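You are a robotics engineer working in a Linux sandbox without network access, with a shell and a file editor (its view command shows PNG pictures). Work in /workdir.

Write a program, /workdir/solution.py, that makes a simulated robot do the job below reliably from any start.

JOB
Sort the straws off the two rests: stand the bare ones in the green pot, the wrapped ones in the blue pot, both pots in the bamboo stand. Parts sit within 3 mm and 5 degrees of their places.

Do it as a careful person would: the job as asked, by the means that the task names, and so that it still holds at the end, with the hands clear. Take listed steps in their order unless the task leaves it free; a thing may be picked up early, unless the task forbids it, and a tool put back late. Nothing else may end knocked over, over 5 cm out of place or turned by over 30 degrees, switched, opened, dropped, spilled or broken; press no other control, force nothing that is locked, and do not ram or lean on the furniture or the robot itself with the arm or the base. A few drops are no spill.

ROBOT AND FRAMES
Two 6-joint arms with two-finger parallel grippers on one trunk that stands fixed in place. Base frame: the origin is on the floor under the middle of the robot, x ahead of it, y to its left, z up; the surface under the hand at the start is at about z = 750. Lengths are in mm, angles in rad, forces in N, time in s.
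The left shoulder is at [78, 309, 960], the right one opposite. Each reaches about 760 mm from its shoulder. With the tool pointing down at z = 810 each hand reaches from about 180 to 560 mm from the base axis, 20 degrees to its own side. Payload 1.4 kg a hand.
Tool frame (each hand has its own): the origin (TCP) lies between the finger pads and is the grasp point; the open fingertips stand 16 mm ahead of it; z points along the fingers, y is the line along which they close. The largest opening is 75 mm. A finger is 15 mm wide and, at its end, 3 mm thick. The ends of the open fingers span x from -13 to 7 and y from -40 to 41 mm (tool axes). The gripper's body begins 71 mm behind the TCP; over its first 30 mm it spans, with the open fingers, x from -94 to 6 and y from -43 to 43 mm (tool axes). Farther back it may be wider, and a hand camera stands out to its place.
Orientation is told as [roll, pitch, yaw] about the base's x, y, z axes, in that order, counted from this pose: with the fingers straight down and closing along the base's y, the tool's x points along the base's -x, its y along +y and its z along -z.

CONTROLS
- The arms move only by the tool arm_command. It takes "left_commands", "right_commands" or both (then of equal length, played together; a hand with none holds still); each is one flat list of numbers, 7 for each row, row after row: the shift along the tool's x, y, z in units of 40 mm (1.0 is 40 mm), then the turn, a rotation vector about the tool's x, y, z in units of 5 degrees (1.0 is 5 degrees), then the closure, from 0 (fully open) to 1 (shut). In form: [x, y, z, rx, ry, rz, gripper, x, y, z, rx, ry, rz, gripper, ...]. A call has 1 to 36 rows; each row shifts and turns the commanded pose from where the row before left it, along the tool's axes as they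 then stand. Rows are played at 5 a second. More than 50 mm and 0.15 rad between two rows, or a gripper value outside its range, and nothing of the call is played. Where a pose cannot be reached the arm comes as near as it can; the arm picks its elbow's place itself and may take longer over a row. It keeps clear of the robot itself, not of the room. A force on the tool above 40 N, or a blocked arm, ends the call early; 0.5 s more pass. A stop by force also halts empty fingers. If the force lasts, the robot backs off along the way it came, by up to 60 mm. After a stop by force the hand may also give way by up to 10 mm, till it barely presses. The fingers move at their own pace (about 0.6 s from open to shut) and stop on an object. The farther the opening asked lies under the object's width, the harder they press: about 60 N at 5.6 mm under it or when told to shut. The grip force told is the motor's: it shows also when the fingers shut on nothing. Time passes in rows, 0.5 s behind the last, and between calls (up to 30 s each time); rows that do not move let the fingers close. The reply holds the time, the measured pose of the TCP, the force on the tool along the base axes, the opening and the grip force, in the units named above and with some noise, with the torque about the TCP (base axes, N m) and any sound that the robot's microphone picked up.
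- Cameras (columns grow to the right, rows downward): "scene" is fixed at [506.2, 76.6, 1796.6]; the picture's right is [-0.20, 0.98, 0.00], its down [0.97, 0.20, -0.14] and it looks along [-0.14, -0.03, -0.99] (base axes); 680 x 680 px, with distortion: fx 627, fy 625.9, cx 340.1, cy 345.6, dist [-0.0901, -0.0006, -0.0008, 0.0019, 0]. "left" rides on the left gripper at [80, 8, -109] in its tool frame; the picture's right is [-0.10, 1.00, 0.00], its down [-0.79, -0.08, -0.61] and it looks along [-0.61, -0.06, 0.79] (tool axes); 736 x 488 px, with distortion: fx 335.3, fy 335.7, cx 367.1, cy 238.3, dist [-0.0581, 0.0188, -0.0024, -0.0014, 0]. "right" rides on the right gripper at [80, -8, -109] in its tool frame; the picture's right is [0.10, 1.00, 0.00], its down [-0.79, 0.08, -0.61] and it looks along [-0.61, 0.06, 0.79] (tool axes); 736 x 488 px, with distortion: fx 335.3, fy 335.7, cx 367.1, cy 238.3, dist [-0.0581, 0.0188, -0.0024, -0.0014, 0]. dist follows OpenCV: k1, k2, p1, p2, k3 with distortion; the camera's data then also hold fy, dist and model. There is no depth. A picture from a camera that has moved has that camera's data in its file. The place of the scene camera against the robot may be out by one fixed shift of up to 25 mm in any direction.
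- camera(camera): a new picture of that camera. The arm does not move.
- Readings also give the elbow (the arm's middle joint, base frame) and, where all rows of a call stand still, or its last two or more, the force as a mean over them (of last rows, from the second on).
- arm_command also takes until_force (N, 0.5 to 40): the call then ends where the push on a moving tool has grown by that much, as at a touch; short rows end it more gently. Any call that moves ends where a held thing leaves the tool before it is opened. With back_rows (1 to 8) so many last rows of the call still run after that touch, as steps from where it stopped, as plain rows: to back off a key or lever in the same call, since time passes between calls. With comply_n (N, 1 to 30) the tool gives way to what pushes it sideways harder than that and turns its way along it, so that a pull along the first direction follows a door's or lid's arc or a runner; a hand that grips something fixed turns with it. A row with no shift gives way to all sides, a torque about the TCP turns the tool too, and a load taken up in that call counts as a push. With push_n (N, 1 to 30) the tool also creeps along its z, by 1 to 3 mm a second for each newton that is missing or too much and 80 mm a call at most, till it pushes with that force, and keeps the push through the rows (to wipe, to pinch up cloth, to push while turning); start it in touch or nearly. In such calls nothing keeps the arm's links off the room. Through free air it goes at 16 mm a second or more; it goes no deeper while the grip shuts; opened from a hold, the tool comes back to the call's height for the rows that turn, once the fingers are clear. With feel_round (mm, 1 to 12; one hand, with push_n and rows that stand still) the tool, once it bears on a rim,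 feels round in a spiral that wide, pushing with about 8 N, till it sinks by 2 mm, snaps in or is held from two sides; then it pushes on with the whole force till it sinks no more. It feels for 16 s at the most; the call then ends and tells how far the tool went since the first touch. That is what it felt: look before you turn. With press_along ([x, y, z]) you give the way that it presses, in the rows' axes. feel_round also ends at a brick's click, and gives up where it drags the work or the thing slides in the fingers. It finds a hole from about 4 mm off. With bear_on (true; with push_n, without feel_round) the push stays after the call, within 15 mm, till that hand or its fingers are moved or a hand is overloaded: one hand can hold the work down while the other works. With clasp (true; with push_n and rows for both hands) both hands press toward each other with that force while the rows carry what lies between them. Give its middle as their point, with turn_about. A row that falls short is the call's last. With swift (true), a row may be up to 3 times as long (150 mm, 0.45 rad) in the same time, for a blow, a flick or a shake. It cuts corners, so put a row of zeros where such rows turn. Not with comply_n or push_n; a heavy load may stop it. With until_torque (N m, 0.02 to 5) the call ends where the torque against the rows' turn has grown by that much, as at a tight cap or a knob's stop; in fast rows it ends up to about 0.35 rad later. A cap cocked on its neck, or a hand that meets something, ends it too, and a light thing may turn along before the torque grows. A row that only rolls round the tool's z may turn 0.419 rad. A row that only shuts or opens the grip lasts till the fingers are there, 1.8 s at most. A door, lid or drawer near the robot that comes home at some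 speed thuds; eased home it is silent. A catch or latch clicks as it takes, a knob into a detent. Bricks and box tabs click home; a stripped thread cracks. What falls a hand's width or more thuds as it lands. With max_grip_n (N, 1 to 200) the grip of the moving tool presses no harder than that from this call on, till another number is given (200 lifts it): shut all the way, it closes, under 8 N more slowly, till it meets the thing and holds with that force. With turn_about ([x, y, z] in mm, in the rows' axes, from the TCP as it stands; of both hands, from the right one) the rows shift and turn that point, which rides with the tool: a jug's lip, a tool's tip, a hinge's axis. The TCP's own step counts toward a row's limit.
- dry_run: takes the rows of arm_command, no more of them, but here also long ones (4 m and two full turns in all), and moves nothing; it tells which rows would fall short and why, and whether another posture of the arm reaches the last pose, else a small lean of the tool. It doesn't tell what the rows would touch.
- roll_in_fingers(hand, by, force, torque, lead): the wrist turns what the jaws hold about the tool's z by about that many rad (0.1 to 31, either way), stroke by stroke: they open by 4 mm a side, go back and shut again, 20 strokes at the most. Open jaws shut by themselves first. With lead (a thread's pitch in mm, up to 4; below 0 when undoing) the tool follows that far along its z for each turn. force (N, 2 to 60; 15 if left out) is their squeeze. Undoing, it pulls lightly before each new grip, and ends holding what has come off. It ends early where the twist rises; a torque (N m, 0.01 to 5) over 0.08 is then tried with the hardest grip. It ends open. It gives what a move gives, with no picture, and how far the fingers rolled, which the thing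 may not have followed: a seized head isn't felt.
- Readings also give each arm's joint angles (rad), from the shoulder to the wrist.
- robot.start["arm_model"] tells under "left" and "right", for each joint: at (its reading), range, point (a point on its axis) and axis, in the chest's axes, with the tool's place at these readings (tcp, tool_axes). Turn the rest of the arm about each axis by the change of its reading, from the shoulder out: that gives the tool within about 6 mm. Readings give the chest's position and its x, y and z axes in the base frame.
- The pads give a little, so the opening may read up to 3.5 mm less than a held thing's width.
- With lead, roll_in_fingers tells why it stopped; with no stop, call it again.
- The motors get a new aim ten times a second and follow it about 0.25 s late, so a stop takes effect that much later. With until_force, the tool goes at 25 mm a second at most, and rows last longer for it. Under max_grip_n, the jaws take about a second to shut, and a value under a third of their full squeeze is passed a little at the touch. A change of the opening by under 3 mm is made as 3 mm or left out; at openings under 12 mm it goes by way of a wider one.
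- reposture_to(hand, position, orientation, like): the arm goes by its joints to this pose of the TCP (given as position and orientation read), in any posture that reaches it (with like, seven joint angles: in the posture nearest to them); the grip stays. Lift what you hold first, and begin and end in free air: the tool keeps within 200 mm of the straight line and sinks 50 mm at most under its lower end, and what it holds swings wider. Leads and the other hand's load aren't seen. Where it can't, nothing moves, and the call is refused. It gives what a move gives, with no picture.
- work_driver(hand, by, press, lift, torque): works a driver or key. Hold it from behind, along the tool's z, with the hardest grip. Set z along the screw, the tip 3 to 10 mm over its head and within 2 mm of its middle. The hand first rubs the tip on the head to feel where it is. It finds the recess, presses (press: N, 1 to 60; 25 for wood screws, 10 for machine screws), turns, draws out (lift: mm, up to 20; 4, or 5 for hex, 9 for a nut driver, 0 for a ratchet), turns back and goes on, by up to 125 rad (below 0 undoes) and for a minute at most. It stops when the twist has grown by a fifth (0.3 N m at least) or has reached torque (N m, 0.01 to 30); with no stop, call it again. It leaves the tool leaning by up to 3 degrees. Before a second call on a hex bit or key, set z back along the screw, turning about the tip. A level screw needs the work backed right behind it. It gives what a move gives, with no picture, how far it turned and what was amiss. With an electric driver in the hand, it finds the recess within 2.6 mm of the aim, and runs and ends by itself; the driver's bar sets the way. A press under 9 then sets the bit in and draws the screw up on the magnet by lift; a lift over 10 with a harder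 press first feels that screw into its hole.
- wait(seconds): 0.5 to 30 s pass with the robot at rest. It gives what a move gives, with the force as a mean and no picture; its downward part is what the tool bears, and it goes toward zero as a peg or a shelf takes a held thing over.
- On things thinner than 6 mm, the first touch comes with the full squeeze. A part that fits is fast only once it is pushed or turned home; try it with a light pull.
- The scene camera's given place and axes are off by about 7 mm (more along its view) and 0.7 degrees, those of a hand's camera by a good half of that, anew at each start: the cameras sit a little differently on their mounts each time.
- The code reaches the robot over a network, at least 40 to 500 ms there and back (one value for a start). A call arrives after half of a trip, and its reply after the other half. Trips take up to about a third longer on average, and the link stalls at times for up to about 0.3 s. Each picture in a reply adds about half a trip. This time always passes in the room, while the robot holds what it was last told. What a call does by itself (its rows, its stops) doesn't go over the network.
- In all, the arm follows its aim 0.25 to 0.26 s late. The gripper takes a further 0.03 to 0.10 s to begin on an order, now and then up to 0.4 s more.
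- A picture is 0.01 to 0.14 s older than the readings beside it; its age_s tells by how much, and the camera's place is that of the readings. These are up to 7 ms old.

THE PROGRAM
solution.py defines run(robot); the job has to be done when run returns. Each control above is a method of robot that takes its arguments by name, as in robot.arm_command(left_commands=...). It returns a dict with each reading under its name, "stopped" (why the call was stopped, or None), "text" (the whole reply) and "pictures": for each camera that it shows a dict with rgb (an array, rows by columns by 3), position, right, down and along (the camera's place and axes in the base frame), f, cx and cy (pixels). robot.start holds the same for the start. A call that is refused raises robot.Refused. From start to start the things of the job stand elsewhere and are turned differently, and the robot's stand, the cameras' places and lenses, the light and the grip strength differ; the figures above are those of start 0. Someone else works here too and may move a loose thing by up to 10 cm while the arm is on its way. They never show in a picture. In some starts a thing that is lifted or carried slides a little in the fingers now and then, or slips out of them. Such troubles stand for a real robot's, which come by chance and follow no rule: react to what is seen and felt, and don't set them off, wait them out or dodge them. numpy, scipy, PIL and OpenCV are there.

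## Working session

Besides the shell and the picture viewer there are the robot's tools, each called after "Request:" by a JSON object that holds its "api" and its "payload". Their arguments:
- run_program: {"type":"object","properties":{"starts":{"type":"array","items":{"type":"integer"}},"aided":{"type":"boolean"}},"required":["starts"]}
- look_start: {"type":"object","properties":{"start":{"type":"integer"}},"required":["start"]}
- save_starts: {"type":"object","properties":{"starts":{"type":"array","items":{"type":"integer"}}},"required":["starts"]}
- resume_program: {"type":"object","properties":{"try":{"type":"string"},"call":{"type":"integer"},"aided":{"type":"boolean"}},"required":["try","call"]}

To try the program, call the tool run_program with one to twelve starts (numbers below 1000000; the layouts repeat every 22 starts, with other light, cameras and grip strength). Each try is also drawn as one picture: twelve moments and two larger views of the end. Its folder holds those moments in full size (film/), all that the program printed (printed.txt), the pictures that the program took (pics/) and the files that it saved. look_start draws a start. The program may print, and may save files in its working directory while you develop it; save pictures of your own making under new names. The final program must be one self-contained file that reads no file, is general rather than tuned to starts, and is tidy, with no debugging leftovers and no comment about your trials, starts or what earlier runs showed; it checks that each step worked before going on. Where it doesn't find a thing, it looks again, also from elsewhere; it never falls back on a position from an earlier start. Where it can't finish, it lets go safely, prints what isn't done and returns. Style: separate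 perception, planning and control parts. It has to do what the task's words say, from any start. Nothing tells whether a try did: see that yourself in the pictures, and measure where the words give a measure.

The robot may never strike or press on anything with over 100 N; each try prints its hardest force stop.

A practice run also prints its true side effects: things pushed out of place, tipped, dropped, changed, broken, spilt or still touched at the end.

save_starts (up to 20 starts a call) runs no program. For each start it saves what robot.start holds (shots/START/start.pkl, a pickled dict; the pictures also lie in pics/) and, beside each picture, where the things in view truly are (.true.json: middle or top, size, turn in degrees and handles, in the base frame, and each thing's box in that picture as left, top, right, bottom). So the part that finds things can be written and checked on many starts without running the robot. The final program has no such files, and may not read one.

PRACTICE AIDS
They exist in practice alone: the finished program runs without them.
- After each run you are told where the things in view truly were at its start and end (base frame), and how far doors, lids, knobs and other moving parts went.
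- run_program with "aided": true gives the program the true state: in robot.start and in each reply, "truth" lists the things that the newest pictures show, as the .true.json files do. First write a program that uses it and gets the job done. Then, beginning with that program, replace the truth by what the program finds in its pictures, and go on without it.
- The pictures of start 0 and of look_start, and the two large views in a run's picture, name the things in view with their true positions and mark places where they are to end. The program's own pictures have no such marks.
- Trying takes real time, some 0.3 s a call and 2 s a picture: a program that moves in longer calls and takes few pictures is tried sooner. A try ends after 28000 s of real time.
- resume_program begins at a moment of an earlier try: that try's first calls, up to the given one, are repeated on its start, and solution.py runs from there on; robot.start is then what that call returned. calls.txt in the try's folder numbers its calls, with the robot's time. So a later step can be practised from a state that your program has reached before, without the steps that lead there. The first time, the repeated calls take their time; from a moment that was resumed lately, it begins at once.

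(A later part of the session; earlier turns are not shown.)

```bash
cd /workdir/dev; ls; wc -l src/*; cat src/1_geometry.py src/2_*.py
```

```text
audit.py
ba.py
base.py
build.py
chk.py
e.py
e1.py
e10.py
e11.py
e12.py
e13.py
e14.py
e2.py
e3.py
e4.py
e40.py
e41.py
e42.py
e43.py
e44.py
e45.py
e46.py
e47.py
e48.py
e49.py
e5.py
e50.py
e51.py
e52.py
e53.py
e54.py
e6.py
e7.py
e8.py
e9.py
ed.py
em.py
em2.py
ff.py
final_candidate.py
fz.py
g1.py
g2.py
g3.py
g4.py
g5.py
geo.py
h_inj.py
h_jam.py
h_res.py
h_tip.py
harness.py
inj1.py
kin0.py
lib.py
lv.py
mc.py
mc1.py
mkset.py
mont.py
notch.pkl
o1.txt
o2.txt
peek.py
r_bare.npy
r_wrapped.npy
res1.pkl
res2.pkl
s.sh
scenes.pkl
src
src_v1
src_v2
src_v3
src_v4
src_v5
src_v6
src_v7
src_v8
src_v9
sum.sh
t1.py
t10.py
t10b.py
t11.py
t12.py
t13.py
t14.py
t15.py
t16.py
t17.py
t18.py
t19.py
t2.py
t20.py
t21.py
t22.py
t23.py
t24.py
t25.py
t26.py
t27.py
t28.py
t29.py
t3.py
t30.py
t31.py
t32.py
t33.py
t34.py
t35.py
t36.py
t37.py
t38.py
t39.py
t4.py
t40.py
t41.py
t42.py
t43.py
t44.py
t45.py
t46.py
t5.py
t6.py
t60.py
t61.py
t62.py
t63.py
t64.py
t7.py
t8.py
t9.py
trk.py
v.py
x1.py
z.py
   188 src/1_geometry.py
   287 src/2_models.py
   619 src/3_perception.py
   572 src/4_planning.py
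   130 src/5_control.py
   602 src/6_task.py
  2398 total
"""Sort straws into two pots and stand the pots in the bamboo stand.

The parts of the file, in order: geometry, models of the things, perception,
planning, control and the task. Lengths are in mm and angles in rad.
"""
import collections
import contextlib
import functools
import itertools

import cv2
import numpy as np
from scipy.ndimage import gaussian_filter1d, map_coordinates, maximum_filter1d
from scipy.spatial import ConvexHull
from scipy.spatial.transform import Rotation

# ============================================================================
# Geometry: poses, convex shapes and the arms' kinematics
# ============================================================================

TABLE = 750.0
DEG = np.pi / 180
UP = np.array([0.0, 0.0, 1.0])
HANDS = ("left", "right")
SIDE = {"left": 1, "right": -1}
TOOL_DOWN = np.diag([-1.0, 1.0, -1.0, 1.0])
FULL_OPENING = 75.0
JOINT_LOW = np.array([-2.583, -1.536, 0.52, -1.536, 0.035, -2.059])  # the elbow stays a little bent
JOINT_HIGH = np.array([3.019, 2.059, 3.054, 1.536, 3.107, 2.059])


def unit(vector):
    return vector / (np.linalg.norm(vector, axis=-1, keepdims=True) + 1e-12)


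def shift(x=0.0, y=0.0, z=0.0):
    pose = np.eye(4)
    pose[:3, 3] = x, y, z
    return pose


def turn(axis, angle):
    i, j = {"x": (1, 2), "y": (2, 0), "z": (0, 1)}[axis]
    pose = np.eye(4)
    pose[i, i] = pose[j, j] = np.cos(angle)
    pose[j, i] = np.sin(angle)
    pose[i, j] = -pose[j, i]
    return pose


def inverse(pose):
    result = np.eye(4)
    result[:3, :3] = pose[:3, :3].T
    result[:3, 3] = -pose[:3, :3].T @ pose[:3, 3]
    return result


def apply(pose, points):
    return np.asarray(points, float) @ pose[:3, :3].T + pose[:3, 3]


def from_twist(twist):
    """The pose given by a rotation vector and a shift."""
    pose = shift(*twist[3:])
    pose[:3, :3] = Rotation.from_rotvec(twist[:3]).as_matrix()
    return pose


def to_twist(pose):
    return np.r_[Rotation.from_matrix(pose[:3, :3]).as_rotvec(), pose[:3, 3]]


def from_axes(axes, origin):
    pose = shift(*origin)
    pose[:3, :3] = Rotation.from_matrix(np.transpose(axes)).as_matrix()
    return pose


def between(first, second, share):
    return first @ from_twist(to_twist(inverse(first) @ second) * share)


def tool_pose(point, heading, pitch):
    """Fingers down at pitch 0, level along the heading at a quarter turn."""
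    return shift(*point) @ turn("z", heading) @ turn("y", -pitch) @ TOOL_DOWN


def bearing(vector):
    return np.arctan2(vector[1], vector[0])


def box(xs, ys, zs):
    return np.array(list(itertools.product(xs, ys, zs)), float)


def ring(radius, height, angles):
    return np.stack([radius * np.cos(angles), radius * np.sin(angles), np.full(len(angles), height)], 1)


def rings(*levels):
    """Corners of a round shape about z, from (radius, height) pairs."""
    return np.vstack([ring(radius, height, np.arange(16) * np.pi / 8) for radius, height in levels])


class Convex:
    """A convex solid, kept as its corners and its bounding planes."""

    def __init__(self, corners):
        self.corners = np.asarray(corners, float)
        self.planes = np.unique(ConvexHull(self.corners).equations.round(5), axis=0)

    def heights(self, points):
        return points @ self.planes[:, :3].T + self.planes[:, 3]

    def distance(self, points):
        """Never more than the true distance; negative inside."""
        return self.heights(points).max(-1)

    def blocks(self, points, eye, margin):
        """Which lines of sight from the eye to the points cross the solid, grown by the margin."""
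        start = self.heights(eye) - margin
        slope = self.heights(points) - margin - start
        crossing = -start / np.where(abs(slope) < 1e-9, 1e-9, slope)
        enter = np.where(slope < 0, crossing, 0).max(-1)
        leave = np.where(slope >= 0, crossing, 1).min(-1)
        return np.maximum(enter, 0) < np.minimum(leave, 1)


# What the readings miss, with its spread: joint offsets, place and tilt of the arm's base,
# sag of three joints, link lengths, and a remainder at the tool that changes with the posture.
OFFSET, BASE, SAG, LINK, REMAINDER = slice(0, 6), slice(6, 11), slice(11, 14), slice(14, 17), slice(17, 23)
ERROR_SPREAD = np.r_[np.array([0.5, 1.5, 3.5, 2.0, 1.2, 2.5]) * DEG, 12, 5, 5, 0.3 * DEG, 0.7 * DEG,
                     np.array([0.7, 0.7, 0.5]) * DEG, 1.5, 1.5, 1.5, np.full(3, 0.15 * DEG), np.full(3, 0.6)]
NO_ERROR = np.zeros(len(ERROR_SPREAD))


def arm_base(side):
    return np.array([60.0, 300.0 * side, 960.0])


def arm_frames(side, joints, error=NO_ERROR):
    """Frames of the shoulder, the elbow, the wrist and the tool."""
    levers = np.sin(np.cumsum(joints[1:4]))
    q = joints + error[OFFSET]
    q[1:4] += error[SAG] * levers
    base, link = error[BASE], error[LINK]
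    shoulder = (shift(*(arm_base(side) + base[:3])) @ turn("x", base[3]) @ turn("y", base[4])
                @ turn("z", -side * q[0]) @ shift(20) @ turn("y", q[1]))
    elbow = shoulder @ shift(z=264 + link[0]) @ turn("y", q[2] - np.pi / 2)
    wrist = elbow @ shift(245 + link[1], 0, 60) @ turn("y", q[3] - np.pi / 2)
    tool = (wrist @ shift(z=-74) @ turn("x", side * (q[4] - np.pi / 2)) @ turn("z", side * q[5])
            @ shift(-44, 0, link[2] - 166.3) @ TOOL_DOWN)
    if error[REMAINDER].any():
        tool = tool @ from_twist(error[REMAINDER])
    return shoulder, elbow, wrist, tool


def ideal_joints(side, pose):
    """Joint angles of an arm without errors for a tool pose, or None beyond its reach."""
    centre = apply(pose, [-44, 0, -166.3]) - arm_base(side)
    azimuth = bearing(centre)
    wrist = turn("z", -azimuth) @ pose @ TOOL_DOWN
    pitch = np.arctan2(wrist[0, 2], wrist[2, 2])
    out = np.hypot(centre[0], centre[1]) - 20 + 74 * np.sin(pitch)
    rise = centre[2] + 74 * np.cos(pitch)
    upper, fore, span = 264.0, np.hypot(245, 60), np.hypot(out, rise)
    if not 50 < span < upper + fore:
        return None
    shoulder = np.arctan2(out, rise) - np.arccos((upper ** 2 + span ** 2 - fore ** 2) / (2 * upper * span))
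    elbow = np.arccos((span ** 2 - upper ** 2 - fore ** 2) / (2 * upper * fore)) + np.arctan2(60, 245)
    return np.array([-side * azimuth, shoulder, elbow, pitch + np.pi - shoulder - elbow,
                     np.pi / 2 - side * np.arcsin(np.clip(wrist[1, 2], -1, 1)),
                     side * np.arctan2(wrist[1, 0], wrist[1, 1])])


def solve_joints(side, pose, error, margin=0.06):
    """Joint readings at which the tool truly has the pose, or None outside the joints' range."""
    aim = shift(*-error[BASE][:3]) @ pose
    for _ in range(3):
        joints = ideal_joints(side, aim)
        if joints is None:
            return None
        joints = joints - error[OFFSET]
        aim = pose @ inverse(arm_frames(side, joints, error)[3]) @ aim
    inside = (joints > JOINT_LOW + margin).all() and (joints < JOINT_HIGH - margin).all()
    return joints if inside else None


# ============================================================================
# Models of the things: their solids, and the edges that they show in a picture
# ============================================================================

GREY, WHITE, GREEN, BLUE, EITHER = range(5)  # picture channels for edges; in the last, either side may be the brighter


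def edge_rows(points, tangents, brighter, channel):
    """One row for each edge point: place, direction, way to the brighter side, channel."""
    columns = [np.broadcast_to(column, points.shape) for column in (points, tangents, brighter)]
    return np.hstack(columns + [np.full((len(points), 1), channel)])


def line_edge(start, end, count, brighter, channel=GREY):
    start, end = np.array(start, float), np.array(end, float)
    points = start + (np.arange(count)[:, None] + 0.5) / count * (end - start)
    return edge_rows(points, unit(end - start), np.array(brighter, float), channel)


def arc_edge(centre, radius, angles, outward, upward, channel=GREY):
    out = ring(1.0, 0.0, angles)
    return edge_rows(centre + radius * out, np.cross(UP, out), outward * out + upward * UP, channel)


class Body:
    """Something rigid whose pose in its parent's frame is estimated."""

    size = 6
    parts = ()
    slack = 0.1  # how much thicker or thinner than its model it may look
    SURE = 0.85  # the share of its edges that the scene camera finds as long as it has not moved
    NEAR_MISSES = ()  # shifts along its x at which many of its edges would seem to fit as well

    def __init__(self, name, state, parent=None):
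        self.name, self.state, self.parent = name, state, parent

    @property
    def pose(self):
        return self.state if self.parent is None else self.parent.pose @ self.state

    @property
    def place(self):
        return self.pose[:3, 3]

    @property
    def axis(self):
        return self.pose[:3, 2]

    def lineage(self):
        return [self] + ([] if self.parent is None else self.parent.lineage())

    def moved(self, state, step):
        pose = shift(*(state[:3, 3] + step[3:]))
        pose[:3, :3] = Rotation.from_rotvec(step[:3]).as_matrix() @ state[:3, :3]
        return pose

    def motion(self):
        """The body's turn and shift, along the world's axes, for a unit step of each of its unknowns."""
        return np.eye(6) if self.parent is None else np.kron(np.eye(2), self.parent.pose[:3, :3])

    def edges(self, eye):
        return np.zeros((0, 10))

    def distance(self, points):
        local = apply(inverse(self.pose), points)
        return np.min([part.distance(local) for part in self.parts], axis=0)


class Stand(Body):
    """The bamboo block; x runs along it."""

    HALF_LENGTH, HALF_WIDTH, HEIGHT = 124.9, 51.8, 30.0
    HOLE_OFFSET, HOLE_RADIUS, HOLE_FLOOR = 62.4, 32.4, 8.0
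    PATTERN_HEIGHT, PATTERN_TURNS = HEIGHT, np.arange(0, 180, 4) * DEG
    parts = (Convex(box((-HALF_LENGTH, HALF_LENGTH), (-HALF_WIDTH, HALF_WIDTH), (0, HEIGHT))),)

    def holes(self):
        """Middles of the two holes' floors, from right to left."""
        holes = apply(self.pose, [[way * self.HOLE_OFFSET, 0, self.HOLE_FLOOR] for way in (-1, 1)])
        return holes[np.argsort(holes[:, 1])]

    def edges(self, eye):
        x, y, z = self.HALF_LENGTH, self.HALF_WIDTH, self.HEIGHT
        rows = []
        for way in (-1, 1):
            rows += [line_edge([5 - x, way * y, z], [x - 5, way * y, z], 24, [0, -way, 0]),
                     line_edge([way * x, 5 - y, z], [way * x, y - 5, z], 12, [-way, 0, 0]),
                     arc_edge([way * self.HOLE_OFFSET, 0, z], self.HOLE_RADIUS, np.arange(24) * np.pi / 12, 1, 0)]
        return np.vstack(rows)

    @classmethod
    def pattern(cls, x, y):
        """Brightness from above, and where it counts."""
        outside = np.maximum(abs(x) - cls.HALF_LENGTH, abs(y) - cls.HALF_WIDTH)
        hole = np.hypot(abs(x) - cls.HOLE_OFFSET, y) < cls.HOLE_RADIUS
        return (outside < 0) * (1 - 0.45 * hole), outside < 14


class Rest(Body):
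    """A plate with two notched ribs; the straws lie along its y."""

    HALF_X, HALF_Y, PLATE = 94.9, 84.9, 5.7
    RIB_OFFSET, RIB_HALF, RIB_TOP = 65.0, 3.9, 22.0
    NOTCHES, STRAW_HEIGHT = 31.0 * (np.arange(6) - 2.5), 21.8
    PATTERN_HEIGHT, PATTERN_TURNS = 10.0, np.arange(0, 180, 4) * DEG
    NEAR_MISSES = (16, -16, 31, -31, 8, -8, 23, -23)
    parts = (Convex(box((-HALF_X, HALF_X), (-HALF_Y, HALF_Y), (0, PLATE))),
             Convex(box((-HALF_X, HALF_X), (RIB_OFFSET - RIB_HALF, RIB_OFFSET + RIB_HALF), (0, RIB_TOP))),
             Convex(box((-HALF_X, HALF_X), (-RIB_OFFSET - RIB_HALF, RIB_HALF - RIB_OFFSET), (0, RIB_TOP))))

    def notch_pose(self, notch, drawn=0.0):
        """The pose in the rest of a straw that lies in that notch, shifted along itself."""
        return shift(notch, drawn, self.STRAW_HEIGHT) @ turn("x", np.pi / 2)

    def edges(self, eye):
        x, y, z = self.HALF_X, self.HALF_Y, self.PLATE
        rows = []
        for way in (-1, 1):
            if way * eye[0] < x:
                rows.append(line_edge([way * x, -50, z], [way * x, 50, z], 10, [-way, 0, 0]))
            if way * eye[1] < y + 0.3 * eye[2]:
                rows.append(line_edge([8 - x, way * y, z], [x - 8, way * y, z], 22, [0, -way, 0]))
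            for tooth, flank in itertools.product(self.NOTCHES[1:] - 15.5, (-1, 1)):
                rib = way * self.RIB_OFFSET + flank * self.RIB_HALF
                rows.append(line_edge([tooth - 7, rib, self.RIB_TOP], [tooth + 7, rib, self.RIB_TOP], 2, [0, -flank, 0]))
        points = np.vstack(rows)
        shaded = self.parts[1].blocks(points[:, :3], eye, 1.5) | self.parts[2].blocks(points[:, :3], eye, 1.5)
        return points[~shaded | (points[:, 2] > z)]

    @classmethod
    def pattern(cls, x, y):
        outside = np.maximum(abs(x) - cls.HALF_X, abs(y) - cls.HALF_Y)
        notch = abs(x[..., None] - cls.NOTCHES).min(-1) < 8
        rib = abs(abs(y) - cls.RIB_OFFSET) < cls.RIB_HALF
        return (outside < 0) * (1 + 0.4 * rib), (outside < 14) & ~notch


class Pot(Body):
    """A tapered paper pot; its origin is the middle of its foot."""

    FOOT_RADIUS, TOP_RADIUS, RIM_RADIUS, HEIGHT, FLOOR = 28.06, 40.2, 41.2, 148.4, 4.0
    BAND, SURE = (9.4, 135.7), 0.5
    PATTERN_HEIGHT, PATTERN_TURNS = HEIGHT, (0.0,)
    parts = (Convex(rings((FOOT_RADIUS, 0), (RIM_RADIUS, HEIGHT))),)

    def __init__(self, name, state, parent=None):
        super().__init__(name, state, parent)
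        self.colour, self.straws = None, []
        self.tried, self.sets = False, 0
        self.squeeze = 1.0  # how far a grip flattens it along its y

    @property
    def slack(self):
        return 0.3 if self.parent is None else 1.5

    @classmethod
    def radius(cls, height):
        return cls.FOOT_RADIUS + (cls.TOP_RADIUS - cls.FOOT_RADIUS) * height / cls.HEIGHT

    def edges(self, eye):
        scale = np.array([1, self.squeeze, 1])
        eye = eye / scale
        facing, ratio = bearing(eye), self.radius(eye[2]) / np.hypot(eye[0], eye[1])
        rows = [np.zeros((0, 10))]
        if self.colour is not None and ratio < 0.7:
            half, count = np.arccos(ratio), min(int(18 * np.hypot(*unit(eye)[:2])), 14)
            for out in ring(1.0, 0.0, facing + np.array([-half, half])):
                low, high = (out * self.radius(z) + z * UP for z in (15, 128))
                rows.append(line_edge(low, high, count, -out, self.colour))
            angles = facing + np.linspace(-0.7, 0.7, 10) * half
            for height, upward in zip(self.BAND, (1, -1)):
                if abs(eye[2] - height) < 2 * np.hypot(eye[0], eye[1]):
                    rows.append(arc_edge(height * UP, self.radius(height), angles, 0, upward, self.colour))
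        if eye[2] > self.HEIGHT + 30:
            angles = facing + np.pi + np.linspace(-1, 1, 32) * (1.3 if eye[2] < 600 else 3.04)
            rows.append(arc_edge(self.HEIGHT * UP, self.RIM_RADIUS, angles, -1, 0, WHITE))
        return np.vstack(rows) * np.r_[scale, np.ones(7)]

    @classmethod
    def pattern(cls, x, y):
        outside = np.hypot(x, y) - cls.RIM_RADIUS
        return (outside < 0) * (1 + 0.5 * (outside > -5)), (outside < 12) & (outside > -18)


class Sheaf(Body):
    """The room that straws standing in a pot may take up above its rim."""

    def __init__(self, pot, *newcomers):
        super().__init__("sheaf", pot.pose)
        self.top = pot.FLOOR + max(2 * straw.half for straw in [*pot.straws, *newcomers])
        radius = pot.RIM_RADIUS + 0.36 * (self.top - pot.HEIGHT)
        self.parts = (Convex(rings((pot.RIM_RADIUS, pot.HEIGHT), (radius, self.top - 12), (radius - 8, self.top))),)


class Straw(Body):
    """A bare (black) or wrapped (white) straw along its own z."""

    def __init__(self, wrapped, state, parent=None):
        super().__init__("wrapped straw" if wrapped else "bare straw", state, parent)
        self.wrapped, self.tries = wrapped, 0
        # It is brighter or darker than its ground, and can be told from it at some least contrast.
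        self.sign, self.channel, self.contrast = (1, WHITE, 25) if wrapped else (-1, GREY, 8)
        self.radius, self.half, self.slack = (3.9, 110.0, 0.6) if wrapped else (3.4, 100.0, 0.3)
        self.parts = (Convex(rings((self.radius, -self.half), (self.radius, self.half))),)

    def ends(self):
        return apply(self.pose, [-self.half * UP, self.half * UP])

    def beside(self, points, lengths=1.0):
        """Which points lie on the straw or in its shadow, if it were that many times as long."""
        local = apply(inverse(self.pose), points)
        return (np.hypot(local[..., 0], local[..., 1]) < 15) & (abs(local[..., 2]) < lengths * self.half)

    def edges(self, eye):
        across = unit(np.cross(UP, eye))
        reach = 56 if isinstance(self.parent, Rest) and not self.wrapped else self.half - 14
        count = int(reach / np.clip(np.linalg.norm(eye) / 80, 3, 5))
        channel = EITHER if self.wrapped and isinstance(self.parent, Hand) else self.channel  # white is dark against lamps
        return np.vstack([line_edge(out * self.radius - reach * UP, out * self.radius + reach * UP,
                                    count, -self.sign * out, channel) for out in (across, -across)])


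class Fingers(Body):
    """The outline of the fully open fingers, from which a hand camera's mount is measured."""

    # Stretches of one finger's outline (x, y beyond its pad, z), points on each, way to the background.
    OUTLINE = (((5.4, -0.2, 14.7), (5.8, 2.7, 15.4), 2, (0, 0, 1)),
               ((5.8, 2.7, 15.4), (5.9, 7.6, -12.0), 8, (0, 1, 0)),
               ((5.9, 7.6, -12.0), (6.0, 22.1, -46.9), 12, (0, 1, 0)),
               ((1.0, 0.1, 15.2), (-5.4, 0.1, 14.8), 2, (0, -1, 0)),
               ((-5.4, 0.1, 14.8), (-19.4, 0.2, -0.7), 8, (0, -1, 0)),
               ((-19.4, 0.2, -0.7), (-49.2, 2.4, -32.6), 8, (0, -1, 0)))

    def edges(self, eye):
        pad = np.array([0, FULL_OPENING / 2, 0])
        return np.vstack([line_edge((pad + start) * mirror, (pad + end) * mirror, count, mirror * way)
                          for start, end, count, way in self.OUTLINE
                          for mirror in np.array([[1, 1, 1], [1, -1, 1]])])


class Hand(Body):
    """A gripper on its arm; the unknowns are the errors of the arm's readings."""

    size = len(ERROR_SPREAD)
    # One finger in two convex pieces (x, y beyond its pad, z).
    FINGER = (np.vstack([box((6.5, -8), (0, 3), (16,)), box((6.5, -31), (0, 8), (-12,))]),
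              np.vstack([box((6.5, -31), (0, 8), (-12,)), box((6.5, -52), (0, 17), (-33,)),
                         box((6.5, -92), (0, 26), (-54, -66))]))
    BODY = Convex(box((8, -96), (-52, 52), (-55, -82)))
    MOTORS = Convex(box((-12, -76), (-32, 32), (-82, -200)))
    LENS = Convex(apply(shift(80, 0, -109) @ turn("y", -37.6 * DEG), box((-12, 12), (-21, 21), (-22, 1))))
    STALK = Convex(box((-12, 80), (-12, 12), (-124, -112)))
    UPPER_ARM = Convex(box((-40, 40), (-45, 45), (-30, 300)))
    FOREARM = Convex(box((-35, 285), (-45, 45), (-35, 100)))
    WRIST = Convex(box((-45, 45), (-45, 45), (-110, 35)))
    WRIST_MOTOR = Convex(box((30, 92), (-31, 31), (-105, -43)))

    def __init__(self, name):
        super().__init__(name, NO_ERROR)
        self.side, self.joints, self.opening, self.grip = SIDE[name], None, FULL_OPENING, 0.0

    @property
    def pose(self):
        return arm_frames(self.side, self.joints, self.state)[3]

    @property
    def parts(self):
        return self.fingers(self.opening) + [self.BODY, self.MOTORS, self.LENS, self.STALK]

    @classmethod
    def fingers(cls, opening):
        return [Convex((piece + [0, opening / 2, 0]) * [1, way, 1]) for piece in cls.FINGER for way in (1, -1)]

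    def links(self, joints):
        """The arm's links, each as a pose and a solid."""
        shoulder, elbow, wrist, _ = arm_frames(self.side, joints, self.state)
        return [(shoulder, self.UPPER_ARM), (elbow, self.FOREARM), (wrist, self.WRIST), (wrist, self.WRIST_MOTOR)]

    def moved(self, state, step):
        return state + step

    def motion(self):
        pose, steps = self.pose, np.diag(ERROR_SPREAD * 1e-3)
        twists = [to_twist(inverse(pose) @ arm_frames(self.side, self.joints, self.state + step)[3]) for step in steps]
        return np.kron(np.eye(2), pose[:3, :3]) @ np.transpose(twists) / np.diag(steps)
```

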